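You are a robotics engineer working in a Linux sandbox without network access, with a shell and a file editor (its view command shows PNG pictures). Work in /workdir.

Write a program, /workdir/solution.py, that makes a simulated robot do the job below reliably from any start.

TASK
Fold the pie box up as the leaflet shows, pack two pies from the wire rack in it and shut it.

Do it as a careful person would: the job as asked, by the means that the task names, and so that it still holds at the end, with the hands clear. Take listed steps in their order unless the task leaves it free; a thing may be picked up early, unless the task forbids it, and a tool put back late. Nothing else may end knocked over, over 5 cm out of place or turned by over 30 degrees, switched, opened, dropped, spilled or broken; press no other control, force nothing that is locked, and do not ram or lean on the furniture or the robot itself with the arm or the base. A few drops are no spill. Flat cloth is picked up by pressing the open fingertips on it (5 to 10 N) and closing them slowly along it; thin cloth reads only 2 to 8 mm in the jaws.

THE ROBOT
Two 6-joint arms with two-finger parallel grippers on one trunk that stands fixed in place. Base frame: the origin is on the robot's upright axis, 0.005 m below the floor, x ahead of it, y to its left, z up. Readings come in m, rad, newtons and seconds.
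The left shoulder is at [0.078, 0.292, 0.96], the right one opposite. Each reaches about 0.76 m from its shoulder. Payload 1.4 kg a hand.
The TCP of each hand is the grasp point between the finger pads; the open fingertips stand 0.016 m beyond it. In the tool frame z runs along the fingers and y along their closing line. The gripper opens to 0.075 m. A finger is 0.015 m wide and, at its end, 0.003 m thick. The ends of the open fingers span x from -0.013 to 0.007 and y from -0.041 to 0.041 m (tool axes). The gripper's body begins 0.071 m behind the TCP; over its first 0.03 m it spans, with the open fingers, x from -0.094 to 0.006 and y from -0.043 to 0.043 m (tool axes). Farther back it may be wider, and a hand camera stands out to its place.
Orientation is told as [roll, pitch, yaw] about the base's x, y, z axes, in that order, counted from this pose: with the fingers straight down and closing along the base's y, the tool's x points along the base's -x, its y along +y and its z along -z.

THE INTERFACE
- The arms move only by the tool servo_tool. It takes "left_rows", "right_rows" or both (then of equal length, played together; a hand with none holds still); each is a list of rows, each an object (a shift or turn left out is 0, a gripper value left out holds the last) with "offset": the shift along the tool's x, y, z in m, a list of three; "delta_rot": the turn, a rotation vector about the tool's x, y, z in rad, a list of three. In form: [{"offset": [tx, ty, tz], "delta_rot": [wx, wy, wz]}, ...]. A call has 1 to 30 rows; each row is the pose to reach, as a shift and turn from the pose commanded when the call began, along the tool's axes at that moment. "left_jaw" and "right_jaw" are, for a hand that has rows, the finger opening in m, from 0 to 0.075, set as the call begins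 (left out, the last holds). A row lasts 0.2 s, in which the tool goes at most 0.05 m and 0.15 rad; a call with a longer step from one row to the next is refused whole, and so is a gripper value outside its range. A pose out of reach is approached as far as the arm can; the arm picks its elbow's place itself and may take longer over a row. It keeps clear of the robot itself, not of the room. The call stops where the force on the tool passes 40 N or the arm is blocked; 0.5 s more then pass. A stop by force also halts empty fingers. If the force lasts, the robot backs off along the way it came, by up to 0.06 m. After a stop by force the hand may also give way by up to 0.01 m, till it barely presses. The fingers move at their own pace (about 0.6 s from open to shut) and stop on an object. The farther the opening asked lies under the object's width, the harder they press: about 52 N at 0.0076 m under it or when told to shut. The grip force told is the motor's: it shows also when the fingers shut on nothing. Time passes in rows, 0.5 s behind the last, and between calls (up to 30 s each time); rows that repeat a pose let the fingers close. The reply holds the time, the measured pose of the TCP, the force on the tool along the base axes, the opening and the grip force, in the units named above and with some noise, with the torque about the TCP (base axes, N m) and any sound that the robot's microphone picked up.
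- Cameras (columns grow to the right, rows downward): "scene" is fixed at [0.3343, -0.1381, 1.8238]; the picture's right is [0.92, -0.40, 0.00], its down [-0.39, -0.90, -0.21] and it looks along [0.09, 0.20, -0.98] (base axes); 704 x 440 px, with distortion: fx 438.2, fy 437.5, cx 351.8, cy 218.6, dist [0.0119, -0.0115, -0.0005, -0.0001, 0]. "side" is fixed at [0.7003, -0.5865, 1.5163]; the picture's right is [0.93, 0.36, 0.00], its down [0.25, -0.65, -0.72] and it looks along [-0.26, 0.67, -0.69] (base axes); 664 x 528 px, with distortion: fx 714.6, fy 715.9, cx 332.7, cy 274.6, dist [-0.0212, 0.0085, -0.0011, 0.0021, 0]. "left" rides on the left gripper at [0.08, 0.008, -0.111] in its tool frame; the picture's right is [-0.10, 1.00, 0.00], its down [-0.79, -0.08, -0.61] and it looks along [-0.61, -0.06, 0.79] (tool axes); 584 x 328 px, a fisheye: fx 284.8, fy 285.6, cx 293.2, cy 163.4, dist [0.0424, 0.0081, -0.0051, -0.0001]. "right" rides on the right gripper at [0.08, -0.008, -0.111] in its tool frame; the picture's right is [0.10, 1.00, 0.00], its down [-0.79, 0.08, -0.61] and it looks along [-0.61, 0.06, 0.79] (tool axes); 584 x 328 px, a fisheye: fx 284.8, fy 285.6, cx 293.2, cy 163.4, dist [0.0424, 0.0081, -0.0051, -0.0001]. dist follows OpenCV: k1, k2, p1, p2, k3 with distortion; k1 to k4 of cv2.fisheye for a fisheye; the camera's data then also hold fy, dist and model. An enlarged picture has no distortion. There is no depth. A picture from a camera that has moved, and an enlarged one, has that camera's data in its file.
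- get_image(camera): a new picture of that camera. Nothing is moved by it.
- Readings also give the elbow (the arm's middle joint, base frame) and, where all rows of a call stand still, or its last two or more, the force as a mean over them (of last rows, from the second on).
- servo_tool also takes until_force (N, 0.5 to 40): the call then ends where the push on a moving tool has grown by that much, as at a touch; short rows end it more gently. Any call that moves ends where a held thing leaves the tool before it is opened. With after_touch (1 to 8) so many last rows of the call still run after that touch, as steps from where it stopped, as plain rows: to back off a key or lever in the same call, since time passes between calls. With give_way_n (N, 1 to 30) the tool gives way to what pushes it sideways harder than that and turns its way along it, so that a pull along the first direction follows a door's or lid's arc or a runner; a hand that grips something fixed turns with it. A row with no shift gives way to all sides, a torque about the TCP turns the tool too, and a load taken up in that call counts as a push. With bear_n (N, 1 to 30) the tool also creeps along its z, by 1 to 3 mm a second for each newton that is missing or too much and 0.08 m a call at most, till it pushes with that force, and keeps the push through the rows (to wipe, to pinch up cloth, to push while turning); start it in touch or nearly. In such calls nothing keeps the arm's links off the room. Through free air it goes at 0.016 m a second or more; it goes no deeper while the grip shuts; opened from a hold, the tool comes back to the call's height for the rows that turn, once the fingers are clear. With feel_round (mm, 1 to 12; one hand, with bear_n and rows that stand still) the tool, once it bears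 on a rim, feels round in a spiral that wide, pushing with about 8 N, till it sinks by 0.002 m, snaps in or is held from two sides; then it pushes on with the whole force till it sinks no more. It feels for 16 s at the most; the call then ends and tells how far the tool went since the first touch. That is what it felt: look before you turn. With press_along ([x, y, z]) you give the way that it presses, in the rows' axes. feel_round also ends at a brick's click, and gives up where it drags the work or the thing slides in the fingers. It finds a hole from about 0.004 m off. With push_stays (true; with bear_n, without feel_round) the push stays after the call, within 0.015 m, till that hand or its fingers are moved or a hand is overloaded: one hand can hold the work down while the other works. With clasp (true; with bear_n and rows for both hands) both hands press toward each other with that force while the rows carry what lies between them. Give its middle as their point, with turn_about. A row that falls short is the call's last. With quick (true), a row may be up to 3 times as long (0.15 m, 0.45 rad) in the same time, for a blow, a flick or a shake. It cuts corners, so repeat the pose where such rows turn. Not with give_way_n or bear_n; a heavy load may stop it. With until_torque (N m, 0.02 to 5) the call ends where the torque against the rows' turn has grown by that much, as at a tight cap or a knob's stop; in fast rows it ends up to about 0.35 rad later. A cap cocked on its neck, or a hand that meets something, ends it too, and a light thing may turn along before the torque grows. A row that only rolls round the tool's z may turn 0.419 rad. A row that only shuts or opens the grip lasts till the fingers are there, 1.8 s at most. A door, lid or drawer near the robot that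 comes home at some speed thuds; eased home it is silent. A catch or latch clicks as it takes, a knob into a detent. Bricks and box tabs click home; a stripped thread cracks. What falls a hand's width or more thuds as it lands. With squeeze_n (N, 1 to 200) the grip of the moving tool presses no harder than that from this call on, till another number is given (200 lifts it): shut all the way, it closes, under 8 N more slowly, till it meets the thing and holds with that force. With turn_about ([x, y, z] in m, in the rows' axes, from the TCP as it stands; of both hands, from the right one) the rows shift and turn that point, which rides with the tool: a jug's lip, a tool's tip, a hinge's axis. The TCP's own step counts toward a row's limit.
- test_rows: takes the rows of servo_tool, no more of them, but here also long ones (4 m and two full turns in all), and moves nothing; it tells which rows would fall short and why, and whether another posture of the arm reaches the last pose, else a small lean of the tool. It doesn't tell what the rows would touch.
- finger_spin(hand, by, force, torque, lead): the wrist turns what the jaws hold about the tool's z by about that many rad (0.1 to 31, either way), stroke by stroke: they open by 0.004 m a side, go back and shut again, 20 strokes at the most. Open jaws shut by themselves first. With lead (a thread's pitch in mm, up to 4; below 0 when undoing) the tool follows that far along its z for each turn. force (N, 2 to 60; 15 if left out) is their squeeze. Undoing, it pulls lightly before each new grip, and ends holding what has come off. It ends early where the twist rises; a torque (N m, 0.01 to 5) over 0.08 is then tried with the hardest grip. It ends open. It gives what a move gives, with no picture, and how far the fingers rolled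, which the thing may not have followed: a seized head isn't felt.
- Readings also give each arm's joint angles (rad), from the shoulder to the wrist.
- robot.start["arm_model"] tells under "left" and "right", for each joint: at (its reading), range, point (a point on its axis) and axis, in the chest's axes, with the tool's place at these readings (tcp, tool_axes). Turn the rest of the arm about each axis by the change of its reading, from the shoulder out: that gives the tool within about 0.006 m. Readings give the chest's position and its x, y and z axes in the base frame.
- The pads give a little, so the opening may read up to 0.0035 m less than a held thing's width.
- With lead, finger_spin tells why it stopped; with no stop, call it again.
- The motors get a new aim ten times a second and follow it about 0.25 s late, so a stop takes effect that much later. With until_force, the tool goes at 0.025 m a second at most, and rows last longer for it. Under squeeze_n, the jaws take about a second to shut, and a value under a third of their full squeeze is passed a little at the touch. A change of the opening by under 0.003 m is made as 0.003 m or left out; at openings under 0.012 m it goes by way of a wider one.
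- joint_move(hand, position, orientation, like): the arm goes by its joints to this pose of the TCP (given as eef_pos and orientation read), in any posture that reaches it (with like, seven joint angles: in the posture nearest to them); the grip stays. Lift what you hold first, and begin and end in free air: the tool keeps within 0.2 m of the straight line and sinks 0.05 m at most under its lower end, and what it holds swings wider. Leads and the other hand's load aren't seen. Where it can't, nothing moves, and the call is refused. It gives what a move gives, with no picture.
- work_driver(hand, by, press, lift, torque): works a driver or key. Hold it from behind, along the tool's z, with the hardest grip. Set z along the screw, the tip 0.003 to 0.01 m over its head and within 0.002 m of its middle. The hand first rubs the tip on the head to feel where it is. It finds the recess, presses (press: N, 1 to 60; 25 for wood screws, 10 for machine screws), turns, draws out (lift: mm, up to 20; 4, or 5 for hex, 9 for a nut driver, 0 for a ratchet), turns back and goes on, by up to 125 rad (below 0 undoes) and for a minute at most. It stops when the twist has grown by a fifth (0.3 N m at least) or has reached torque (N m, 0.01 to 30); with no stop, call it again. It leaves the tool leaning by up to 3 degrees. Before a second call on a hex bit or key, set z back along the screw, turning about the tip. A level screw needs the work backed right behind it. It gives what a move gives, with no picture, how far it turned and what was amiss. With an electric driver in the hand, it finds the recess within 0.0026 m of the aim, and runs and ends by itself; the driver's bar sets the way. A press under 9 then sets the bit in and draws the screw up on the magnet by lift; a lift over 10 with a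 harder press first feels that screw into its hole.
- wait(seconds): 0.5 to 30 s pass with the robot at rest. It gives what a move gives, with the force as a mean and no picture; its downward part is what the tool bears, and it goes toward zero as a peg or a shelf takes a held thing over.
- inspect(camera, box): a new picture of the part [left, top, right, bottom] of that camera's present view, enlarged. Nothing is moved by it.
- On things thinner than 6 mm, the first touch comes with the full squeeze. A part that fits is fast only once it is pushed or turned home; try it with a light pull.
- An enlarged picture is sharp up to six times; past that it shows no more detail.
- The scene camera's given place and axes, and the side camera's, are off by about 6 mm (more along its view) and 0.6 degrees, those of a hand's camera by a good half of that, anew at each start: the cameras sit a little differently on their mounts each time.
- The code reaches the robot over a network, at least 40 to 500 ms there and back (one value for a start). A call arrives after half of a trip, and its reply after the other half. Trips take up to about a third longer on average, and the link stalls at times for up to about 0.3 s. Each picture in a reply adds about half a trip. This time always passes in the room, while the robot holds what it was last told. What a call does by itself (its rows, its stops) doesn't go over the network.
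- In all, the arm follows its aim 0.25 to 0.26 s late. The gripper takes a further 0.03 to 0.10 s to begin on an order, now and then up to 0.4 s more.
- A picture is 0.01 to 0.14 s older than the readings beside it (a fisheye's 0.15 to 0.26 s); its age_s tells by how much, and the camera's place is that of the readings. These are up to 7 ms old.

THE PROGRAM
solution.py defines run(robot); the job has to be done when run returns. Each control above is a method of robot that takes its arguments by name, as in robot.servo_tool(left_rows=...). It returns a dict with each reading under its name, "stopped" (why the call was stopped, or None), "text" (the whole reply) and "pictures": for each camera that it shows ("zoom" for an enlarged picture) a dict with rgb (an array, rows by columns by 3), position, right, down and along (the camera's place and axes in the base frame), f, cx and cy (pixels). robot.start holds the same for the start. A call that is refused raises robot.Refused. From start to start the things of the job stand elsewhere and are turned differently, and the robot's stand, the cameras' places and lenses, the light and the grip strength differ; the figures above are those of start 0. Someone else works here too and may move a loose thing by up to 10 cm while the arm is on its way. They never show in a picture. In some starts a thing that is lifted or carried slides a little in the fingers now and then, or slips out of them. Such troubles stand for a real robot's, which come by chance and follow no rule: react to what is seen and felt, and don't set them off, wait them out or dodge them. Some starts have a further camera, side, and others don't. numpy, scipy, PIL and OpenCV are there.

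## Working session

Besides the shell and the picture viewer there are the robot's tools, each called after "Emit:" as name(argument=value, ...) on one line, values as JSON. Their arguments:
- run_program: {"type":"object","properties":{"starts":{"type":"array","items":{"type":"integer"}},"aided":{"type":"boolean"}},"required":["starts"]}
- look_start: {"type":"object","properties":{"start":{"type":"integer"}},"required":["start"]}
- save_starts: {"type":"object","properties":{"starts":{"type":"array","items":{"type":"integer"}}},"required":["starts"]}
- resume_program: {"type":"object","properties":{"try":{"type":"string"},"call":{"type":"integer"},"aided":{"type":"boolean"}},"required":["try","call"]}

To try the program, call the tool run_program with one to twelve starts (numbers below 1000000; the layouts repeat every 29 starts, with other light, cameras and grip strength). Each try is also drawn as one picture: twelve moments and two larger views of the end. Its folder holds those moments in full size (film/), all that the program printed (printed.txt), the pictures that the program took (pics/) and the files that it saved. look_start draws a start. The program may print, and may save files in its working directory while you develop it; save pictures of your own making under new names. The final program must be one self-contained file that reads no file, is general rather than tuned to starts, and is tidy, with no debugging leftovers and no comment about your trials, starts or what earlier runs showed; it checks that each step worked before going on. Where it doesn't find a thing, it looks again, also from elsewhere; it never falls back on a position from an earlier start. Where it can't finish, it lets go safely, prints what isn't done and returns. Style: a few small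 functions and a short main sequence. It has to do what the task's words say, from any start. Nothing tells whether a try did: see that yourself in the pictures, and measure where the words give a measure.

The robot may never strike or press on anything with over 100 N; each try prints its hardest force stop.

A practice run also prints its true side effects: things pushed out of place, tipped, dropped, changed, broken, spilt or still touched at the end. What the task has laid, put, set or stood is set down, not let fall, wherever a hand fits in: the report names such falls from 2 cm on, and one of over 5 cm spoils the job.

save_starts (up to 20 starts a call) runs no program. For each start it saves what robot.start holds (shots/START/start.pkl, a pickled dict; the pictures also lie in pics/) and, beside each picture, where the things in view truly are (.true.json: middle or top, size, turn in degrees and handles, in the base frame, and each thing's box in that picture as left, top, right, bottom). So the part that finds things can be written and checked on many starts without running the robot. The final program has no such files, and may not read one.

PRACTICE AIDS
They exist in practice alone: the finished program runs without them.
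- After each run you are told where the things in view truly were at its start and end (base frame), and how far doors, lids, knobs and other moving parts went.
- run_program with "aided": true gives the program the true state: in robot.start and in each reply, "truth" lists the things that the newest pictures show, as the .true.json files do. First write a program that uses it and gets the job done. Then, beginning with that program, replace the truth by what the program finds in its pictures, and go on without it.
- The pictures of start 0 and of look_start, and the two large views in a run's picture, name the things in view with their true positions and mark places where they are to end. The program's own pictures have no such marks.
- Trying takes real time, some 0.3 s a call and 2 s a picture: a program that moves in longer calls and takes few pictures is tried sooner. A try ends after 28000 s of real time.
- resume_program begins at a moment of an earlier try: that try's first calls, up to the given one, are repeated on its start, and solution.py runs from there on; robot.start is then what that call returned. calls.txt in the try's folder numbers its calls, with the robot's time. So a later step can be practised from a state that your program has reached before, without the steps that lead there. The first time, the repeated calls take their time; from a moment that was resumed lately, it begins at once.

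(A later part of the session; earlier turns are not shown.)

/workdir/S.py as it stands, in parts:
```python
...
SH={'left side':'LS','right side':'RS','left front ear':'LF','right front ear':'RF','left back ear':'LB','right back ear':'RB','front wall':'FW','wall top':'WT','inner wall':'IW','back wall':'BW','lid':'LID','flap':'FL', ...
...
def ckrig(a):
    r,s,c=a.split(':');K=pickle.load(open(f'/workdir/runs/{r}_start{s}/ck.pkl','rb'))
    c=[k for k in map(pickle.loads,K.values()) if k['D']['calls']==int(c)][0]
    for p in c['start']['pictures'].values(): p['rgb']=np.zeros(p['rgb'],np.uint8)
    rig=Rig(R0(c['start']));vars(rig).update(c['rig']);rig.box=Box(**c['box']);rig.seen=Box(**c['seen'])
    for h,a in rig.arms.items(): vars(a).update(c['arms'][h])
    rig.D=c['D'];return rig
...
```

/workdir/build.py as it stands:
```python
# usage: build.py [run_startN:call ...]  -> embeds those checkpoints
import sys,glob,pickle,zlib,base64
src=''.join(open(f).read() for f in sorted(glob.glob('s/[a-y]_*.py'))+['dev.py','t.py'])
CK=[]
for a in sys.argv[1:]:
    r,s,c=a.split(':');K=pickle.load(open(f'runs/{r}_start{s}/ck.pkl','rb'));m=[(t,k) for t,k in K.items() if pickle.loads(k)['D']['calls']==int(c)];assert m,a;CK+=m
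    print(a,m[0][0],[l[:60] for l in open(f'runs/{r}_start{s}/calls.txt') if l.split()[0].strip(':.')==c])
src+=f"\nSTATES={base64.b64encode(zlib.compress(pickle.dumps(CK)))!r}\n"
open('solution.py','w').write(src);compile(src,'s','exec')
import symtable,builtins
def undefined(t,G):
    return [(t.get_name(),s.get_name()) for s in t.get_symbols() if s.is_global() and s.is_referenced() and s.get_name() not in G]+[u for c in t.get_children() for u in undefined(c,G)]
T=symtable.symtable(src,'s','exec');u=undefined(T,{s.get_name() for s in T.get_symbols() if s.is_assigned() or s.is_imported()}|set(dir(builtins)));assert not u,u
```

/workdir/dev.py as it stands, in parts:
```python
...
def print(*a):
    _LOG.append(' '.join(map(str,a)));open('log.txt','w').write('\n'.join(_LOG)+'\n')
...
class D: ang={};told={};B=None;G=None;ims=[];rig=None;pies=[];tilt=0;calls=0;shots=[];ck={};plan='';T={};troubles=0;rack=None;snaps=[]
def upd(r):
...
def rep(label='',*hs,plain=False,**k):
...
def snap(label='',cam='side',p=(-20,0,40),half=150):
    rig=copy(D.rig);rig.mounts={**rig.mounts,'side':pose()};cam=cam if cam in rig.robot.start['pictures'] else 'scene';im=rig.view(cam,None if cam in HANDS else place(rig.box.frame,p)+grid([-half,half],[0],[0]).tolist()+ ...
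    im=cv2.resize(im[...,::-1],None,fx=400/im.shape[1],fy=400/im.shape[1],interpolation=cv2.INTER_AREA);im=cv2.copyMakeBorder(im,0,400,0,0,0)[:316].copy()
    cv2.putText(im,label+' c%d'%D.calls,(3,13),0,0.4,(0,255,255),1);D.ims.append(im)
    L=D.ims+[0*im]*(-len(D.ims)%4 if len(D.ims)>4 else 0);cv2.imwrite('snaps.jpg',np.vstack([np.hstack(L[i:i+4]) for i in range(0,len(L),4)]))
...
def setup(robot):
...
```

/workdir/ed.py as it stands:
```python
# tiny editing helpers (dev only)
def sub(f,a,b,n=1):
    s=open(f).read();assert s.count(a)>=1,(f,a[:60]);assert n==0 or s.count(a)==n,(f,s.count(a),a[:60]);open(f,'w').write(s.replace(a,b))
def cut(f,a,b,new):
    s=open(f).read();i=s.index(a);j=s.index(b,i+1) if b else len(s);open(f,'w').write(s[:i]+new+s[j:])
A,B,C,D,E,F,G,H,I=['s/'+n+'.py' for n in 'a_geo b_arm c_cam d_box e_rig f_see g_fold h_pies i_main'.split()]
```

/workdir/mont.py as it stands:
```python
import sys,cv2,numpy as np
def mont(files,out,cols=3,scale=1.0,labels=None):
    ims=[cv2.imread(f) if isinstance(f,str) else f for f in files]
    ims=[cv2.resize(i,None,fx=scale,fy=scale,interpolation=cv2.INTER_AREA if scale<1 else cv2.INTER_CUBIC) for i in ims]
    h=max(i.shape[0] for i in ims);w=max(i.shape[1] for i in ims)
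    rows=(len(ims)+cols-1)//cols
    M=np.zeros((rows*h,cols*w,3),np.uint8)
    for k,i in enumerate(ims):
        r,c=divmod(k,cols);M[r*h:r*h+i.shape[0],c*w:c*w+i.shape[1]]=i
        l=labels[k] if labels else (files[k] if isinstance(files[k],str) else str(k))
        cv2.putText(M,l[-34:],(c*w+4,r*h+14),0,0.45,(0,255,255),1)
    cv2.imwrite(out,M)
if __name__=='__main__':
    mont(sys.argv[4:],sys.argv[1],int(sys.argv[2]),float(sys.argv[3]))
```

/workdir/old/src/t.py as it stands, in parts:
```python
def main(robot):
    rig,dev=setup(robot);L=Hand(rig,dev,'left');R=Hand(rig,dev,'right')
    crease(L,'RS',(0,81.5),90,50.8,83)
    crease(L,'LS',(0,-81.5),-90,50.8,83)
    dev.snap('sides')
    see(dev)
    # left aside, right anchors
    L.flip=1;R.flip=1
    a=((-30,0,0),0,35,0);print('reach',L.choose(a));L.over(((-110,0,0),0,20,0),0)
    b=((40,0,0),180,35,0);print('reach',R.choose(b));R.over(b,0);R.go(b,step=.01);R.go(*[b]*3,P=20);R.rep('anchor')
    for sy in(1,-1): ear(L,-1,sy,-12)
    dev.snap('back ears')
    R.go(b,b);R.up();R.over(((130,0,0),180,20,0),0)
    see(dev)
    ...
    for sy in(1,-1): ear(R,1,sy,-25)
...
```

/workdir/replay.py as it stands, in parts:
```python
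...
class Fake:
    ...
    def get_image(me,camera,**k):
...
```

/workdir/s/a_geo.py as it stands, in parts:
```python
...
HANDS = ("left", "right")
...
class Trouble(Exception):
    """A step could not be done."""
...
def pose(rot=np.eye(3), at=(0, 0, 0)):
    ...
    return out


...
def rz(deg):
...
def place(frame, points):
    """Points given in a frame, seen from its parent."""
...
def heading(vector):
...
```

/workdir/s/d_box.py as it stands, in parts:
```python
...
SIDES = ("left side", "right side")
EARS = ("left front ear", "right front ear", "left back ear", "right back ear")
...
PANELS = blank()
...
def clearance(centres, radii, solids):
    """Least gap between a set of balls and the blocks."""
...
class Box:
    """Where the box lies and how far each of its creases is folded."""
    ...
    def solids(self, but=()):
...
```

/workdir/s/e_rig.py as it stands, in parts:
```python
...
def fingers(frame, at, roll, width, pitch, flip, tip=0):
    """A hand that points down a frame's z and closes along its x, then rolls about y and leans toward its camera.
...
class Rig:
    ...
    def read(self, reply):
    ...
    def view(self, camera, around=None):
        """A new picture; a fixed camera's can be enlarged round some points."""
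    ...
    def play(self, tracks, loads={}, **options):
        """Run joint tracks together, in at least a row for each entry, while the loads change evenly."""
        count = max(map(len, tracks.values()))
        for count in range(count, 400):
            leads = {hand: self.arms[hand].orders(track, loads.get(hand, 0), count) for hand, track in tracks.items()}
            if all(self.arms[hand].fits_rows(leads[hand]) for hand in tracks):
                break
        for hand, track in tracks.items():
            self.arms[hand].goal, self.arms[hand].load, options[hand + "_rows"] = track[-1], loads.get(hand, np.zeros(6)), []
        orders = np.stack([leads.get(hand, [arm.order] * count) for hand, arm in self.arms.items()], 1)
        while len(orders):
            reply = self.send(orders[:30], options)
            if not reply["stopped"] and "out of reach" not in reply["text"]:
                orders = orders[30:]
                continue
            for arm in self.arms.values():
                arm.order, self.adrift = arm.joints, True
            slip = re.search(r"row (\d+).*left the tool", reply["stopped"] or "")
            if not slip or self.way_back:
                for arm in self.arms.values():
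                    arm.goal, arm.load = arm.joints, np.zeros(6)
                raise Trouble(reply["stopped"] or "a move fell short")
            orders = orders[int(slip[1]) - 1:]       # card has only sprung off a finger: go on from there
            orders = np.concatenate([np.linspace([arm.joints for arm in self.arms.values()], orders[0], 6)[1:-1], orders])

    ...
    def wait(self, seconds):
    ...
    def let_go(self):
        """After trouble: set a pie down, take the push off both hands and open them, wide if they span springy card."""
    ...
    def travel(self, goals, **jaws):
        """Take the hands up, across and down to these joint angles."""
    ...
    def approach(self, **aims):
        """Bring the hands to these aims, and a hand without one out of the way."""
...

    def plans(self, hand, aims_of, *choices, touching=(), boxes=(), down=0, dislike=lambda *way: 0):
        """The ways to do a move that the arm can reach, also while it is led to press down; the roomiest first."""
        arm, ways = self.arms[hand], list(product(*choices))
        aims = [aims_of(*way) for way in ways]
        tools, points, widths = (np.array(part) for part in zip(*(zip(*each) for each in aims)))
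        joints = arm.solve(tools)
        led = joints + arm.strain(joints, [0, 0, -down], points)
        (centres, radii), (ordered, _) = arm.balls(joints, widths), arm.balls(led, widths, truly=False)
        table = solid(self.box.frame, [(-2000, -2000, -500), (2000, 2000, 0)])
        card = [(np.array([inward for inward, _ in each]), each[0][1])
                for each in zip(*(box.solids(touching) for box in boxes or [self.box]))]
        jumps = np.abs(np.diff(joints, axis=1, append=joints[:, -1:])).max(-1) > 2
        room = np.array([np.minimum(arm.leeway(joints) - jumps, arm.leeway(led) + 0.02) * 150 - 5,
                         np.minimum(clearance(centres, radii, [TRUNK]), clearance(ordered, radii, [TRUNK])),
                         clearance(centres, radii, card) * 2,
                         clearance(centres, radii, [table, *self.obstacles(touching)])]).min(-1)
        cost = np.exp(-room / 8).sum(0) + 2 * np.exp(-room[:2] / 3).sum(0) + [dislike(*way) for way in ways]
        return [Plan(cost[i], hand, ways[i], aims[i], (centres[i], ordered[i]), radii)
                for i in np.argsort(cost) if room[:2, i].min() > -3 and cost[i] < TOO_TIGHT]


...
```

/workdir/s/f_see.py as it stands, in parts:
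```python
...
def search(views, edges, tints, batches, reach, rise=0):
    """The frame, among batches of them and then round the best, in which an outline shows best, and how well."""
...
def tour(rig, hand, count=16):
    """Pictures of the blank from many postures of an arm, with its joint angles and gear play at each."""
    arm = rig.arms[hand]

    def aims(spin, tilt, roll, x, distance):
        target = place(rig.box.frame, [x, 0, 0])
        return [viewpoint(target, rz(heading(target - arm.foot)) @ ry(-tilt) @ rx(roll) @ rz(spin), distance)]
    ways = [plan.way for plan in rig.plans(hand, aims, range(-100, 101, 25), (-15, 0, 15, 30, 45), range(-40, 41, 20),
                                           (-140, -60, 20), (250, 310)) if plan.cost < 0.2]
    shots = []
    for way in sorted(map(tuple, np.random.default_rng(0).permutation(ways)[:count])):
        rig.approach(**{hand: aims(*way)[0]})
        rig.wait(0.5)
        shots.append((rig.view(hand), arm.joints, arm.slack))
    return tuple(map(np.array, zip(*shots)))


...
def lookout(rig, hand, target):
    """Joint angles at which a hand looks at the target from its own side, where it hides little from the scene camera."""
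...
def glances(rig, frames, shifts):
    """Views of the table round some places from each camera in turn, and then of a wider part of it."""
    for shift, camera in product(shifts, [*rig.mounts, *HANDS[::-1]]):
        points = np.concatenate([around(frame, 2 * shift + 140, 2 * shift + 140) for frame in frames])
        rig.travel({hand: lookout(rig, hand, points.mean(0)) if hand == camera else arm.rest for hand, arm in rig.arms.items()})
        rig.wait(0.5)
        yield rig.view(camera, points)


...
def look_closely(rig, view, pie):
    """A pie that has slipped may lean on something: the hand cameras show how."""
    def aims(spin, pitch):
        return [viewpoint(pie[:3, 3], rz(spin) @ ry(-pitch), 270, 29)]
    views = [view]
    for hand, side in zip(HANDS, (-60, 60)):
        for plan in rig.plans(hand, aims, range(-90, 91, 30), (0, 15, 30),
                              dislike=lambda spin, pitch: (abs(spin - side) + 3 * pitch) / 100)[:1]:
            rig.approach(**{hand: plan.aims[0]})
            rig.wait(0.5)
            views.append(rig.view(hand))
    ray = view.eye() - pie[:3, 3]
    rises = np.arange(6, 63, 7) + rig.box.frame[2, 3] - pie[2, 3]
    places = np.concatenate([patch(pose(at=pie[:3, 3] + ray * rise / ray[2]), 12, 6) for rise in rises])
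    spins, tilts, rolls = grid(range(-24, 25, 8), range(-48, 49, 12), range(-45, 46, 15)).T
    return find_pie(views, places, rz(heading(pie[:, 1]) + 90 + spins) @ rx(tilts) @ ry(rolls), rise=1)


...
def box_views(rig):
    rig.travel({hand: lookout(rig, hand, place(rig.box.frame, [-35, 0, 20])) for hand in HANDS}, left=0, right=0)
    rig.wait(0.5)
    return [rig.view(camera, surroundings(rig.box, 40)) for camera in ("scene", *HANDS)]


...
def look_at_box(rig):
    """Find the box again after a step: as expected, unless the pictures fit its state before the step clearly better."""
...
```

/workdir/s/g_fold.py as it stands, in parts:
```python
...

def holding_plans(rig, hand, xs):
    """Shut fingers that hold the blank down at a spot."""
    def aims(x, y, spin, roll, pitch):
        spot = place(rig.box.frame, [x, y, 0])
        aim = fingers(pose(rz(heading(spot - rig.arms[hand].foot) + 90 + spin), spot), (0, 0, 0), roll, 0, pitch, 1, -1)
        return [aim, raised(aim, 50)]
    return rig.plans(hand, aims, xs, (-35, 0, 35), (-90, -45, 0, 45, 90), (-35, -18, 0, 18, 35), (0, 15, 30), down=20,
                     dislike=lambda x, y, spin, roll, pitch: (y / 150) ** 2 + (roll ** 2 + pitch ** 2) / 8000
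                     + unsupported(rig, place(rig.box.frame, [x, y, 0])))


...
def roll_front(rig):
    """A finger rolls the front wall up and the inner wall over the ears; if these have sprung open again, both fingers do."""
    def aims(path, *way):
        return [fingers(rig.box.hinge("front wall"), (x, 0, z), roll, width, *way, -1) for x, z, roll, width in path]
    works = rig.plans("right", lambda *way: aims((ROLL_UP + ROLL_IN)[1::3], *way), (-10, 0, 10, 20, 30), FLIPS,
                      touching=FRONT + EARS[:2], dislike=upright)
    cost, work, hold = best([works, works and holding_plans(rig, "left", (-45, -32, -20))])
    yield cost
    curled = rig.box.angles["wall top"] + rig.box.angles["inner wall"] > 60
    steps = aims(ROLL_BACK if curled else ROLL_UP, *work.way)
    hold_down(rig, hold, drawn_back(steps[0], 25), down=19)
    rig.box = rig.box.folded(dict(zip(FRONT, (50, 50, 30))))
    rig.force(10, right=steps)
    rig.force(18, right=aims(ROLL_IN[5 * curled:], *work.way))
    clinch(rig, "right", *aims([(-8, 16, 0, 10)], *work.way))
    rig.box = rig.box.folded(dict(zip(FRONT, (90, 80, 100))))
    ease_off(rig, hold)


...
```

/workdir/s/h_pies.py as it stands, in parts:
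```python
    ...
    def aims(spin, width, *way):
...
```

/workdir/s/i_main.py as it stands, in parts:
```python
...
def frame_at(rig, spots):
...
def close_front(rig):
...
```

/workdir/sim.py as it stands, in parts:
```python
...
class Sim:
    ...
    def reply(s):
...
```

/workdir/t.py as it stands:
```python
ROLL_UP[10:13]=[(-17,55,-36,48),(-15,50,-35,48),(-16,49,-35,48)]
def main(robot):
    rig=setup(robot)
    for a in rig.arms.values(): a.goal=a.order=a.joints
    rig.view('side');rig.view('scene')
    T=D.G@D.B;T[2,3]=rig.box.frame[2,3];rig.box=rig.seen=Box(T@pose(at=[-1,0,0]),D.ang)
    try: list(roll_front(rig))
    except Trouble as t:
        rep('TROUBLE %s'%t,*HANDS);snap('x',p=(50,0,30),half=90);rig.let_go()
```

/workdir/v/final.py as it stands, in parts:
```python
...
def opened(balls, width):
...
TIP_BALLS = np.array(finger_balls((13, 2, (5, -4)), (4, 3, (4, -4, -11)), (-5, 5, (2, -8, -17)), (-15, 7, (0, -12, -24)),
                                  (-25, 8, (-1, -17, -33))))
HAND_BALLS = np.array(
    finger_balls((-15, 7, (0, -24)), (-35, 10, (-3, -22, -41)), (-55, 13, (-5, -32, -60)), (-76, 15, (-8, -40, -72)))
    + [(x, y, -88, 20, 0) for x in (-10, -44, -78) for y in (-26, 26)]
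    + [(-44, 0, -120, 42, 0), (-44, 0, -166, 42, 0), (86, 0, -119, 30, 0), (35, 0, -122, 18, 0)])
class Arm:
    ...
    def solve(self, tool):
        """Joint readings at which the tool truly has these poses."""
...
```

```bash
cd /workdir && cp old/solution_090.py solution.py; cut -c1-200 $(ls -d runs/* | tail -1)/log.txt | sed 's/\[1 0 0\] -\?0\/0 //' | tail -n +7
```

```text
force c640 [2 2 0] -0/0 |FW64 |e[3 0 -2] w44 P[-1 -1 1]
force c641 [2 2 0] -0/0 |FW80 |e[0 -2 2] w44 P[-2 0 0]
force c642 [2 2 0] -0/0 |FW90 |e[-2 2 6] w44 P[-1 0 -1]
force c644 [2 2 0] -0/0 |WT11 IW9 |e[3 3 0] w44 P[-3 0 -1]
force c646 [2 2 0] -0/0 |WT25 IW12 |e[-3 3 6] w44 P[-4 1 -4]
force c649 [2 2 0] -0/0 |WT42 |e[-6 4 7] w44 P[0 1 -6]
force c651 [2 2 0] -0/0 |WT55 RF93 |e[-4 3 5] w48 P[1 0 -7]
force c653 [2 3 0] -0/0 |FW82 WT91 RS89 RF89 |e[0 2 -1] w49 P[2 -1 -7]
force c654 [2 3 0] -0/0 | |e[1 2 -1] w49 P[2 -1 -6]
force c657 [2 2 0] -0/0 |FW88 WT93 IW7 RF93 |e[2 -3 -5] w55 P[0 -1 -5]
force c660 [2 2 0] -0/0 |LF93 FW91 WT91 |e[3 -4 -5] w60 P[-1 0 -3]
force c661 [2 2 0] -0/0 |WT89 |e[4 -4 -3] w66 P[0 0 -2]
force c662 [2 2 0] -0/0 | |e[0 -2 0] w66 P[0 1 -2]
force c663 [2 2 0] -0/0 |WT92 IW10 |e[-1 -1 3] w66 P[0 1 -3]
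force c664 [2 2 0] -0/0 |LS90 WT97 IW12 |e[-2 1 4] w66 P[1 1 -4]
force c666 [2 2 0] -0/0 |IW22 |e[-2 3 2] w62 P[1 2 -5]
force c667 [2 2 0] -0/0 |IW36 |e[-2 3 -1] w57 P[2 1 -4]
force c668 [2 2 0] -0/0 |IW40 |e[-2 2 2] w51 P[2 0 -4]
force c669 [2 2 0] -0/0 |LF91 IW46 |e[-3 2 1] w45 P[2 0 -4]
pinch c671 [1 3 1] -0/1 |WT85 IW80 RF90 |e[-4 1 3] w17 P[1 0 0]
pinch c673 [2 3 0] -0/0 |WT75 IW93 |e[-3 1 3] w14 P[1 0 -1]
pinch c675 [2 3 0] -0/0 |WT71 IW100 |e[-3 1 5] w13 P[0 0 -1]
pinch c677 [2 3 0] -0/0 |IW108 |e[-1 1 6] w9 P[0 1 -2]
NOTE c679 ['heard: click, click']
stroked c679 [2 3 0] -0/0 |WT83 IW98 |e[1 -5 -19] w10 P[2 -1 -13]
END [('56 298 26', 0), ('139 269 26', 0)] LS89 LF90 LB91 RB92 FW90 WT82 IW97 BW0 LID-0 FL0 LW0 RW1 RS89 RF90
```

```bash
cd /workdir && cat > t_roll.py <<'E'
def main(robot):
    rig=setup(robot)
    for a in rig.arms.values(): a.goal=a.order=a.joints
    rig.view('scene');rig.view('side');upd(robot.get_image(camera='scene'))
    T=D.G@D.B;T[2,3]=rig.box.frame[2,3];rig.box=rig.seen=Box(T,D.ang)
    look_at_box(rig)
    try: list(roll_front(rig))
    except Trouble as t:
        rep('TROUBLE %s'%t,*HANDS);snap('x',p=(50,0,30),half=90);rig.let_go()
E
(echo "ROLL_UP[10:13]=[(-17,55,-36,48),(-15,50,-35,48),(-16,49,-35,48)]"; cat t_roll.py) > t.py; python3 build.py 090:190:623
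```

```text
090:190:623 0 ['623 1268.5 s wait\n']
```

Emit:
resume_program(try="090_start190", call=623, aided=true)

```text
start 190: the program ran to its end; ended at 1367 s after 81 calls; force stops 0; side effects: none; picture: runs/095_start190/film.png
truly, at the start (base frame, m): pie box middle [0.488, 0.158, 0.74], turned 37.0 degrees; pie middle [0.744, 0.079, 0.766], turned 80.0 degrees; pie box inside top [0.487, 0.159, 0.742], turned 37.0 degrees; pie middle [0.722, -0.006, 0.766], turned 73.0 degrees; pie box left back ear middle [0.346, 0.169, 0.74], turned to 0.0 degrees (shut 90.0, open 0.0); pie box left lid wing middle [0.299, 0.25, 0.74], turned to 0.0 degrees (shut 90.0, open 0.0); pie box back wall middle [0.431, 0.234, 0.74], turned to -0.0 degrees (shut 90.0, open 0.0); pie box left side middle [0.403, 0.094, 0.74], turned to 0.0 degrees (shut 90.0, open 0.0); pie box lid middle [0.377, 0.305, 0.74], turned to -0.0 degrees (shut 90.0, open 0.0); pie box lid flap middle [0.326, 0.373, 0.74], turned to 0.0 degrees (shut 90.0, open 0.0); pie box left front ear middle [0.46, 0.018, 0.74], turned to -0.0 degrees (shut 90.0, open 0.0); pie box right back ear middle [0.517, 0.298, 0.74], turned to 0.0 degrees (shut 90.0, open 0.0); pie box right lid wing middle [0.452, 0.366, 0.74], turned to 0.0 degrees (shut 90.0, open 0.0); pie box front wall middle [0.545, 0.082, 0.74], turned to -0.0 degrees (shut 90.0, open 0.0); pie box right side middle [0.574, 0.223, 0.74], turned to -0.0 degrees (shut 90.0, open 0.0); pie box wall top middle [0.563, 0.059, 0.74], turned to -0.0 degrees (shut 90.0, open 0.0)
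truly, at the end (base frame, m): pie box middle [0.442, 0.108, 0.74], turned 5.0 degrees; pie middle [0.744, 0.079, 0.766], turned 80.0 degrees; pie box inside top [0.441, 0.109, 0.742], turned 5.0 degrees; pie middle [0.722, -0.006, 0.766], turned 73.0 degrees; teal t-shirt middle [0.035, 0.649, 0.762], its own corners (two of the hem, then the upper outer ends) [[-0.012, 0.571, 0.74], [0.079, 0.582, 0.754], [0.136, 0.63, 0.75], [-0.063, 0.693, 0.74]], the middle of its top edge [0.132, 0.705, 0.753], 24% lying open; pie box lid flap middle [0.417, 0.376, 0.74], turned to 0.0 degrees (shut 90.0, open 0.0); pie box left lid wing middle [0.329, 0.285, 0.74], turned to 0.3 degrees (shut 90.0, open 0.0); pie box lid middle [0.425, 0.291, 0.74], turned to 0.0 degrees (shut 90.0, open 0.0); pie box left back ear middle [0.382, 0.168, 0.767], turned to 91.0 degrees (shut 90.0, open 0.0); pie box right lid wing middle [0.52, 0.303, 0.741], turned to 0.7 degrees (shut 90.0, open 0.0)
truly, parts that move: pie box left back ear turns from 90 (shut) to 0 (open) degrees: 0 at the start, 0 to 91.1 on the way, 91 at the end; pie box left lid wing turns from 90 (shut) to 0 (open) degrees: 0 at the start, 0 to 0.3 on the way, 0.3 at the end; pie box back wall turns from 90 (shut) to 0 (open) degrees: -0 at the start, -0 to -0 on the way, -0 at the end; pie box left side turns from 90 (shut) to 0 (open) degrees: 0 at the start, 0 to 88.3 on the way, 88 at the end; pie box lid turns from 90 (shut) to 0 (open) degrees: -0 at the start, -0 to -0 on the way, 0 at the end; pie box lid flap turns from 90 (shut) to 0 (open) degrees: 0 at the start, 0 to 0 on the way, 0 at the end; pie box left front ear turns from 90 (shut) to 0 (open) degrees: -0 at the start, -0 to 100.2 on the way, 91.2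 at the end; pie box right back ear turns from 90 (shut) to 0 (open) degrees: 0 at the start, 0 to 92 on the way, 76.8 at the end
```

```bash
cd /workdir && cp old/solution_090.py solution.py; cut -c1-200 $(ls -d runs/* | tail -1)/log.txt | sed 's/\[1 0 0\] -\?0\/0 //' | tail -n +8
```

```text
force c646 |FW64 |e[1 1 0] w44 P[-1 -1 1]
force c647 |FW79 |e[1 0 2] w44 P[-2 0 0]
force c648 |FW89 |e[-1 0 3] w44 P[-2 0 -1]
force c649 |WT9 IW7 |e[6 2 -2] w44 P[-2 0 -2]
force c651 |LF96 WT20 IW12 RF94 |e[2 6 4] w44 P[-5 1 -3]
force c654 |WT36 |e[-4 5 8] w44 P[-3 0 -5]
force c657 |WT50 |e[-7 4 7] w48 P[1 -2 -5]
force c659 |LF92 WT64 |e[-5 0 4] w48 P[2 -1 -7]
force c660 |WT68 |e[-3 1 4] w49 P[2 -1 -8]
force c661 |WT70 RF97 |e[6 0 -1] w54 P[1 0 -10]
force c664 |LF100 FW91 IW17 |e[7 2 -1] w60 P[-5 3 -10]
force c665 |IW21 |e[-2 4 1] w66 P[-2 1 -6]
force c666 |IW24 |e[0 4 5] w66 P[-2 0 -7]
force c667 |WT62 IW43 |e[-4 3 3] w66 P[0 -1 -6]
force c670 |LF92 FW86 IW60 RF89 |e[-5 -9 -8] w66 P[5 -1 1]
force c672 [3 2 0] 1/0 |FW82 WT58 IW56 |e[-4 -4 4] w63 P[5 4 -3]
force c675 [5 2 0] 2/0 |RB80 FW60 WT42 IW34 |e[5 1 -4] w57 P[-1 -1 2]
force c676 [5 2 0] 2/0 |FW65 |e[3 2 -1] w51 P[-2 -1 2]
force c677 [5 2 0] 2/0 |FW69 WT39 IW31 |e[2 1 0] w45 P[-2 -1 2]
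pinch c679 [4 2 0] 1/0 |FW74 WT34 IW23 |e[5 0 4] w36 P[-1 1 -2]
pinch c681 [4 2 0] 0/0 | |e[5 0 4] w36 P[-1 1 -2]
pinch c683 [4 2 0] 0/0 | |e[5 0 4] w36 P[-1 1 -2]
pinch c685 [4 2 0] 0/0 | |e[5 0 4] w36 P[-1 1 -2]
pinch c687 [4 2 0] 0/0 | |e[5 0 4] w36 P[-1 1 -2]
pinch c689 [4 2 0] 0/0 | |e[5 0 4] w36 P[-1 1 -2]
pinch c691 [4 2 0] 0/0 | |e[5 0 4] w35 P[-1 1 -2]
pinch c693 [4 2 0] 0/0 | |e[5 0 4] w35 P[-1 1 -2]
pinch c695 [4 2 0] 0/0 | |e[5 0 4] w35 P[-1 1 -2]
pinch c697 [4 2 0] 0/0 | |e[5 0 4] w35 P[-1 1 -2]
TROUBLE the front wall does not close c697 [4 2 0] 0/0 | |e[-1 1 1] w0 P[0 0 -19] |e[5 0 4] w35 P[-1 1 -2]
END [('55 299 26', 0), ('138 269 26', 0)] LS88 LF91 LB91 RB77 FW60 WT35 IW27 BW0 LID-0 FL0 LW0 RW1 RS84 RF88
```

```bash
cd /workdir && head -4 runs/094_start190/log.txt runs/095_start190/log.txt | cut -c1-150; cat > x1.py <<'E'
from S import *
import re
def gaps(rig,way):
    x,y,spin,roll,pitch=way;spot=place(rig.box.frame,[x,y,0])
    aim=fingers(pose(rz(heading(spot-rig.arms['left'].foot)+90+spin),spot),(0,0,0),roll,0,pitch,1,-1)
    Bs=np.r_[TIP_BALLS,HAND_BALLS];c=place(aim.tool,opened(Bs,0));T=inv(rig.box.frame)@aim.tool
    return ' '.join('%s%.0f'%(SH[n],g) for n,s in zip(PANELS,rig.box.solids()) if n in EARS+SIDES and (g:=clearance(c,Bs[:,3],[s]))<15)+' x%s z%s'%(T[:3,0].round(1),T[:3,2].round(1))
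for d in sorted(glob.glob('runs/0[89]*_start*/log.txt')+glob.glob('runs/079_start*/log.txt')):
    t=open(d).read();r,s=d[5:-8].split('_start')
    m=re.search(r'== roll_front \(\) ck(\d+)\n(way.*)\n((?:.*\n)*?)plan (\S+) \[r, .*?l, (\S+), (.*)\].*\nforce.*?\|(.*?)\|',t)
    if s=='190':
        m=re.search(r'()()()plan (\S+) \[r, .*?l, (\S+), (.*)\].*\nforce.*?\|(.*?)\|',t);rig=ckrig('090:190:623');rig.box=Box(frame_at(rig,np.array([443.2,109.9,-85.1])),{**dict.fromkeys(EARS,91),**dict.fromkeys(SIDES,88)})
    elif m and 'None' in m[2]: rig=ckrig(f'{r}:{s}:{m[1]}')
    else: continue
    print(r,s,m[4],m[5],m[6],'|',gaps(rig,eval(m[6])),'|',m[7])
E
python3 x1.py
```

```text
==> runs/094_start190/log.txt <==
resume c623 [0 0 0] 0/0 |
plan 0.59 [r, 0.12, 20, -1, l, 0.3, -45, 0, 45, -35, 0]
force c636 [1 2 0] -0/0 |LS88 LF90 LB91 RB92 FW20 RS86 RF91 |e[-1 -2 0] w0 P[-1 1 -1]
force c637 [1 2 0] -0/0 | |e[3 2 0] w0 P[-1 0 0]

==> runs/095_start190/log.txt <==
resume c623 [0 0 0] 0/0 |
look 0.53 err(-1 0 0) c634 [0 0 0] 0/0 |LS88 LF90 LB91 RB92 FW20
plan 1.62 [r, 0.26, 30, -1, l, 0.76, -32, 35, 0, -18, 15]
force c642 [1 0 0] -0/0 |RB84 RS85 RF91 |e[2 -1 -1] w0 P[0 1 0]
079 13 1.56 0.9 -45, 0, -90, 18, 30 | LB-0 x[-0.7  0.5 -0.5] z[ 0.6  0.  -0.8] |  
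079 16 1.26 1.02 -45, 0, 45, -35, 15 | LB-0 RB5 x[ 0.5 -0.8 -0.2] z[ 0.4  0.5 -0.8] |  
079 17 1.51 0.74 -45, 0, -90, 18, 30 | LB-1 RB9 x[-0.5  0.7 -0.5] z[ 0.6 -0.1 -0.8] |  
079 2 1.78 1.41 -45, 0, 45, -35, 0 | LB3 RB2 x[ 0.5 -0.9  0. ] z[ 0.5  0.3 -0.8] |  
079 21 1.36 1.13 -45, 0, 45, -35, 15 | LB0 RB5 x[ 0.5 -0.8 -0.2] z[ 0.4  0.5 -0.8] |  
079 23 2.03 1.19 -45, 0, 0, -35, 30 | LB-2 RB2 x[ 0.2 -0.9 -0.4] z[ 0.5  0.5 -0.7] |  
079 24 2.47 0.78 -45, 0, -90, 18, 30 | LB1 x[-0.8  0.4 -0.5] z[ 0.6  0.1 -0.8] |  
079 26 1.21 0.46 -32, 0, -90, 18, 30 | LB7 RB12 x[-0.6  0.6 -0.5] z[ 0.6 -0.1 -0.8] |  
079 27 1.95 0.27 -32, 0, 0, -18, 15 | RB7 x[-0.4 -0.9 -0.2] z[ 0.4  0.1 -0.9] |  
079 28 2.13 1.01 -45, 0, -90, 18, 30 | LB-1 x[-0.7  0.5 -0.5] z[ 0.6  0.  -0.8] |  
079 5 1.88 0.8 -45, 0, -90, 18, 30 | LB0 x[-0.7  0.5 -0.5] z[ 0.6  0.  -0.8] |  
081 24 2.50 0.84 -45, 0, -90, 18, 30 | LB1 x[-0.8  0.4 -0.5] z[ 0.6  0.1 -0.8] |  
082 118 1.35 0.99 -45, 0, 45, -35, 0 | LB4 RB3 x[ 0.5 -0.9  0. ] z[ 0.5  0.3 -0.8] |  
082 120 1.84 1.45 -45, 0, 45, -35, 0 | LB4 RB2 x[ 0.5 -0.9  0. ] z[ 0.5  0.3 -0.8] |  
082 121 1.94 1.2 -20, 0, 0, -35, 30 | LB5 RB-1 x[-0.1 -0.9 -0.4] z[ 0.7  0.2 -0.7] | LS89 
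082 122 1.41 0.43 -32, 0, -90, 18, 30 | LB5 RB13 x[-0.6  0.6 -0.5] z[ 0.6 -0.1 -0.8] |  
082 125 1.26 0.98 -45, 0, 45, -35, 0 | LB1 RB4 x[ 0.6 -0.8  0. ] z[ 0.5  0.3 -0.8] |  
082 132 1.66 1.44 -45, 0, 45, -35, 15 | LB1 RB3 x[ 0.5 -0.8 -0.2] z[ 0.4  0.5 -0.8] |  
082 136 1.96 0.29 -32, 0, 0, -18, 0 | RS6 RB5 x[-0.3 -0.9  0. ] z[ 0.3 -0.1 -1. ] |  
082 139 1.86 1.09 -45, 0, 0, -35, 30 | LB-0 RB3 x[ 0.2 -0.9 -0.4] z[ 0.5  0.5 -0.7] |  
082 140 1.83 0.74 -45, 0, -90, 18, 30 | LB-1 x[-0.7  0.5 -0.5] z[ 0.6  0.  -0.8] |  
082 141 2.07 1.36 -20, 0, 0, -35, 30 | LB6 RB-3 x[-0.2 -0.9 -0.4] z[ 0.7  0.2 -0.7] |  
082 142 1.84 0.3 -20, 0, 45, -18, 0 | RS15 RB4 x[ 0.1 -1.   0. ] z[ 0.3  0.  -1. ] |  
085 145 1.37 1.16 -45, 0, 45, -35, 0 | LB1 RB3 x[ 0.5 -0.8  0. ] z[ 0.5  0.3 -0.8] |  
085 146 1.79 0.17 -20, 0, 45, -18, 0 | RS11 RB8 x[-0. -1.  0.] z[ 0.3 -0.  -1. ] |  
085 152 1.48 1.26 -45, 0, 45, -35, 15 | LB1 RB3 x[ 0.5 -0.8 -0.2] z[ 0.4  0.4 -0.8] |  
085 153 1.40 1.08 -45, 0, 45, -35, 15 | LB0 RB5 x[ 0.5 -0.8 -0.2] z[ 0.4  0.5 -0.8] |  
085 155 1.59 0.79 -45, 0, -90, 18, 30 | LB-0 RB9 x[-0.5  0.7 -0.5] z[ 0.5 -0.1 -0.8] |  Traceback (most recent call last):
  File "/workdir/x1.py", line 13, in <module>
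    elif m and 'None' in m[2]: rig=ckrig(f'{r}:{s}:{m[1]}')
                                   ~~~~~^^^^^^^^^^^^^^^^^^^
  File "/workdir/S.py", line 77, in ckrig
    r,s,c=a.split(':');K=pickle.load(open(f'/workdir/runs/{r}_start{s}/ck.pkl','rb'))
                                     ~~~~^^^^^^^^^^^^^^^^^^^^^^^^^^^^^^^^^^^^^^^^^^^
FileNotFoundError: [Errno 2] No such file or directory: '/workdir/runs/085_start156/ck.pkl'
```

```bash
cd /workdir && sed -i "s#glob.glob('runs/0\[89\]\*_start\*/log.txt')+glob.glob('runs/079_start\*/log.txt')#glob.glob('runs/09*_start*/log.txt')#" x1.py && cat >> x1.py <<'E'
for p in holding_plans(rig,'left',(-45,-32,-20))[:14]: print(round(p.cost,2),p.way,gaps(rig,p.way))
E
python3 x1.py; ls runs/093_start190/film runs/095_start190/film; python3 - <<'E'
import cv2,glob,numpy as np
f=sorted(glob.glob('/workdir/runs/095_start190/film/*.png'))
print([cv2.imread(x).shape for x in f[:1]])
cv2.imwrite('/workdir/v/p.jpg',np.hstack([cv2.imread(f[i]) for i in (5,7)]))
E
```

```text
093 190 1.61 0.74 -32, 35, 0, -18, 15 | RS-2 RB1 x[-0.3 -0.9 -0.2] z[ 0.4  0.1 -0.9] | RB84 RS85 RF91 
094 190 0.59 0.3 -45, 0, 45, -35, 0 | LB8 RB-2 x[ 0.3 -0.9  0. ] z[ 0.5  0.2 -0.8] | LS88 LF90 LB91 RB92 FW20 RS86 RF91 
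095 190 1.62 0.76 -32, 35, 0, -18, 15 | RS-2 RB1 x[-0.3 -0.9 -0.2] z[ 0.4  0.1 -0.9] | RB84 RS85 RF91 
0.03 (-32, 0, -45, 0, 0)  x[-1.  -0.3  0. ] z[ 0.  0. -1.]
0.03 (-32, 0, -90, 0, 0)  x[-0.9  0.5  0. ] z[ 0.  0. -1.]
0.03 (-20, 0, -45, 0, 0)  x[-1.  -0.3  0. ] z[ 0.  0. -1.]
0.04 (-20, 0, -90, 0, 0)  x[-0.9  0.5  0. ] z[ 0.  0. -1.]
0.04 (-20, 0, 0, 0, 0)  x[-0.5 -0.9  0. ] z[ 0.  0. -1.]
0.04 (-32, 0, 0, 0, 0)  x[-0.5 -0.9  0. ] z[ 0.  0. -1.]
0.04 (-20, 0, 45, 0, 0) RB15 x[ 0.3 -1.   0. ] z[ 0.  0. -1.]
0.04 (-45, 0, -90, 0, 0)  x[-0.9  0.4  0. ] z[ 0.  0. -1.]
0.05 (-45, 0, -45, 0, 0)  x[-0.9 -0.3  0. ] z[ 0.  0. -1.]
0.06 (-20, 0, 0, 0, 15)  x[-0.5 -0.8 -0.3] z[ 0.1  0.2 -1. ]
0.06 (-20, 0, -45, 0, 15)  x[-0.9 -0.3 -0.3] z[ 0.2  0.1 -1. ]
0.06 (-20, 0, -90, 0, 15)  x[-0.8  0.5 -0.3] z[ 0.2 -0.1 -1. ]
0.06 (-32, 0, -90, 0, 15)  x[-0.9  0.4 -0.3] z[ 0.2 -0.1 -1. ]
0.06 (-32, 0, 0, 0, 15)  x[-0.4 -0.9 -0.3] z[ 0.1  0.2 -1. ]
runs/093_start190/film:
00_0s.png
01_44s.png
02_100s.png
03_142s.png
04_230s.png
05_323s.png
06_503s.png
07_695s.png
08_866s.png
09_1044s.png
10_1269s.png
11_1395s.png

runs/095_start190/film:
00_1267s.png
01_1267s.png
02_1269s.png
03_1269s.png
04_1269s.png
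05_1269s.png
06_1269s.png
07_1337s.png
08_1337s.png
09_1337s.png
10_1367s.png
11_1367s.png
[(400, 640, 3)]
```

View /workdir/v/p.jpg

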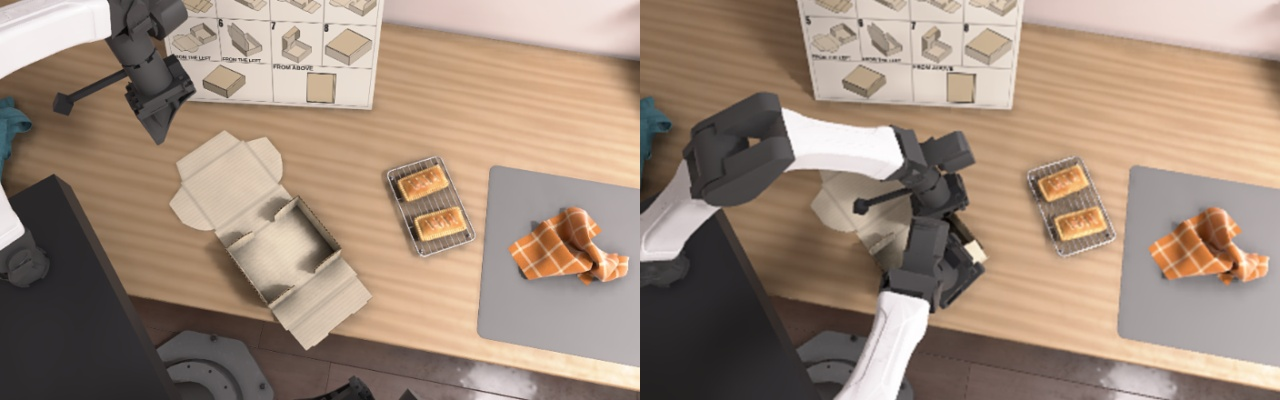

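```bash
cd /workdir && grep -n -B1 -A3 "class Trouble" s/*.py; cat s/h_pies.py; grep -n "wait(0.5)" s/*.py; sed -n 1,30p s/a_geo.py
```

```text
s/a_geo.py-24-
s/a_geo.py:25:class Trouble(Exception):
s/a_geo.py-26-    """A step could not be done."""
s/a_geo.py-27-
s/a_geo.py-28-
# ---------------------------------------------------------------- packing

PITCHES = (0, 10, -10, 20, -20, 30, 40)


def pie_grip(frame, width, pitch, flip):
    return drawn_back(fingers(frame, (0, 0, 8), 0, width, pitch, flip), -13.5)


def picking_cost(rig, pie):
    plans = either(rig, lambda *way: [pie_grip(pie, 75, *way), raised(pie_grip(pie, 75, *way), 60)], PITCHES, FLIPS,
                   touching=("rack", 0, 1), dislike=upright)
    return plans[0].cost if plans else np.inf


def slide_rack(rig, goal):
    drag(rig, rig.rack, goal, grid([-84, -44, 0, 44, 84], range(-50, 51, 25), [2.5]), (0, 72), ("rack",))
    rig.rack, rig.pies = goal, [goal @ inv(rig.rack) @ pie for pie in rig.pies]


def pull_rack(rig):
    """Draw the rack toward the arms until they reach its pies."""
    shifts = grid(range(-280, 1, 20), range(-160, 261, 20), [0])
    paths = pose(at=np.multiply.outer(np.linspace(0, 1, 6), shifts)) @ rig.rack
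    outline = rim(oblong(*RACK), 15)[:, 0]
    gaps = room(rig, paths, outline, outline, rig.box.solids() + rig.obstacles(["rack", 0, 1]))
    shifts = shifts[gaps.min(0) >= min(gaps[0, 0], 20)]
    costs = [max(picking_cost(rig, pose(at=shift - 15 * unit(shift)) @ pie) for pie in rig.pies) + norm(shift) / 300
             for shift in shifts]
    yield min(costs)
    if rig.rack_home is None:
        rig.rack_home = rig.rack
    slide_rack(rig, pose(at=shifts[np.argmin(costs)]) @ rig.rack)


def rack_is_home(rig):
    home = rig.rack_home
    return home is None or norm((rig.rack - home)[:3, 3]) < 40 and abs(home[:, 0] @ rig.rack[:, 0]) > cos(22)


def return_rack(rig):
    """Slide the rack back, stopping a finger's width short: at home it may be out of reach or stand on a mat."""
    yield 0
    short = pose(at=20 * unit((rig.rack - rig.rack_home)[:3, 3]))
    slide_rack(rig, short @ rig.rack_home @ pose(rz(180 * (rig.rack_home[:, 0] @ rig.rack[:, 0] < 0))))


def pack_pie(rig):
    """Take a pie that leans or lies awry in the box, or else the nearer one, and set it down away from the other."""
    *_, index = min((pie[2, 2] > cos(18), not rig.box.bears(pie), norm(pie[:2, 3]), i) for i, pie in enumerate(rig.pies))
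    pie, mate = rig.pies[index], rig.packed[0] if rig.packed else inv(rig.box.frame) @ rig.pies[1 - index]

    def bed(spin):
        return rig.box.frame @ pose(rz(spin), [-5, np.copysign(33, -mate[1, 3]), 9.5])

    def aims(spin, width, *way):
        take, put = pie_grip(pie, width, *way), pie_grip(bed(spin), 58, *way)
        over = raised(take, put.tool[2, 3] - take.tool[2, 3] + 70 + 40 * abs(pie[2, 1])).tool, raised(put, 70).tool
        return [drawn_back(take, 70), take, *(put._replace(tool=tool) for tool in between(*over, 6)), put]
    cost, plan = best([either(rig, aims, (90, -90), (75, 60), PITCHES, FLIPS, touching=("rack", index),
                              dislike=lambda spin, width, *way: upright(*way) + (75 - width) / 20)])
    yield cost
    hand, (hover, _, *over, put) = plan.hand, plan.aims
    come_to_box(rig, **{hand: hover})
    found, seen = find_pie([rig.view(hand)], patch(pie, 30) + [0, 0, 5], LYING @ pie[:3, :3])
    askew, across, along = (inv(pie) @ found)[[0, 0, 1], [1, 3, 3]]
    rep("hover %.2f %.2f %.0f %.0f" % (seen, askew, across, along), plain=True)
    if seen < 0.45 or abs(askew) > 0.25 or max(abs(across), abs(along)) > 24:
        raise Trouble("the pie has been moved")
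    take = pie_grip(pie @ pose(at=[across, 0, 0]), *plan.way[1:])
    rig.move(hand, drawn_back(take, 55), drawn_back(take, 10), step=10)
    rig.move(hand, take, step=3)
    rig.grip(hand, 0, squeeze=4)
    rig.wait(1.5)
    rep("pie %.1f" % rig.reply[hand + "_grasp_force"], hand, snap=True)
    rig.way_back = [hand, take]
    for aims, step in ((over[:1], 12), (over + over[-1:], 20), ([raised(put, 10)], 10), ([put], 3)):
        if not rig.has_pie(hand):
            raise Trouble("the pie is not in the jaws")
        rig.move(hand, *aims, step=step)
        rig.way_back[1:1] = aims[::-1]
    rig.way_back = None
    rep("set", hand, snap=True)
    rig.grip(hand, 58)
    rig.move(hand, over[-1], step=10)
    rig.packed.append(inv(rig.box.frame) @ bed(plan.way[0]))
    del rig.pies[index]


s/f_see.py:169:        rig.wait(0.5)
s/f_see.py:220:        rig.wait(0.5)
s/f_see.py:260:            rig.wait(0.5)
s/f_see.py:336:    rig.wait(0.5)
"""Fold the pie box as the leaflet shows, pack two pies from the rack in it and shut it.

The soft arms are first measured against the flat blank. Each step is then planned on a model of the box,
carried out, and checked in new pictures before the next begins. Lengths are in millimetres, forces in
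newtons, angles of things in degrees and angles of joints in radians.
"""
import re
from collections import namedtuple
from contextlib import suppress
from copy import copy
from itertools import chain, product

import cv2
import numpy as np
from numpy.linalg import inv, norm
from scipy.optimize import least_squares
from scipy.spatial import KDTree
from scipy.spatial.distance import cdist
from scipy.spatial.transform import Rotation

HANDS = ("left", "right")
DOWN = np.diag([-1.0, 1.0, -1.0])


class Trouble(Exception):
    """A step could not be done."""


# ---------------------------------------------------------------- poses
```

```bash
cd /workdir && python3 - <<'E'
from ed import *
sub(A,'''    """A step could not be done."""
''','''    """A step could not be done."""


class Shortfall(Trouble):
    """An arm could not go all the way, though it met nothing."""
''')
sub(E,'''raise Trouble(reply["stopped"] or "a move fell short")''','''raise Trouble(reply["stopped"]) if reply["stopped"] else Shortfall("a move fell short")''')
sub(E,'''    def plans(self, hand, aims_of,''','''    def peer(self, goals):
        """Take hands to these joint angles for a picture, or as near as they get, and any other hand out of the way."""
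        for _ in range(2):
            with suppress(Shortfall):
                self.travel({hand: goals.get(hand, arm.rest) for hand, arm in self.arms.items()}, **dict.fromkeys(goals, 0))
                break
        self.wait(0.5)

    def plans(self, hand, aims_of,''')
sub(F,'''        rig.approach(**{hand: aims(*way)[0]})
        rig.wait(0.5)
''','''        rig.peer({hand: arm.solve(aims(*way)[0].tool)})
''')
sub(F,'''        rig.travel({hand: lookout(rig, hand, points.mean(0)) if hand == camera else arm.rest for hand, arm in rig.arms.items()})
        rig.wait(0.5)
''','''        rig.peer({camera: lookout(rig, camera, points.mean(0))} if camera in HANDS else {})
''')
sub(F,'''            rig.approach(**{hand: plan.aims[0]})
            rig.wait(0.5)
''','''            rig.peer({hand: rig.arms[hand].solve(plan.aims[0].tool)})
''')
sub(F,'''    rig.travel({hand: lookout(rig, hand, place(rig.box.frame, [-35, 0, 20])) for hand in HANDS}, left=0, right=0)
    rig.wait(0.5)
''','''    rig.peer({hand: lookout(rig, hand, place(rig.box.frame, [-35, 0, 20])) for hand in HANDS})
''')
sub(G,'def holding_plans(rig, hand, xs):','def holding_plans(rig, hand, xs, ys=(-35, 0, 35)):')
sub(G,'rig.plans(hand, aims, xs, (-35, 0, 35), (-90','rig.plans(hand, aims, xs, ys, (-90')
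sub(G,'holding_plans(rig, "left", (-45, -32, -20))','holding_plans(rig, "left", (-45, -32, -20), [0])')
sub(G,'''if these have sprung open again, both fingers do."""
''','''if these have sprung open again, both fingers do.

    The other hand holds the base on its middle line, so that the sides are free to be drawn in.
    """
''')
E
cat > t.py <<'E'
_hp=holding_plans
def main(robot):
    global holding_plans
    rig=setup(robot)
    for a in rig.arms.values(): a.goal=a.order=a.joints
    rig.view('scene');rig.view('side');upd(robot.get_image(camera='scene'))
    T=D.G@D.B;T[2,3]=rig.box.frame[2,3];rig.box=rig.seen=Box(T,D.ang)
    look_at_box(rig)
    if BAD:
        holding_plans=lambda rig,hand,xs,ys=0:_hp(rig,hand,xs,[35])
        try: list(roll_front(rig))
        except Trouble as t: rep('TROUBLE %s'%t,*HANDS);rig.let_go()
        holding_plans=_hp
        look_at_box(rig);close_front(rig)
    else: list(roll_front(rig))
BAD=0
E
python3 build.py 090:190:623
```

```text
090:190:623 0 ['623 1268.5 s wait\n']
```

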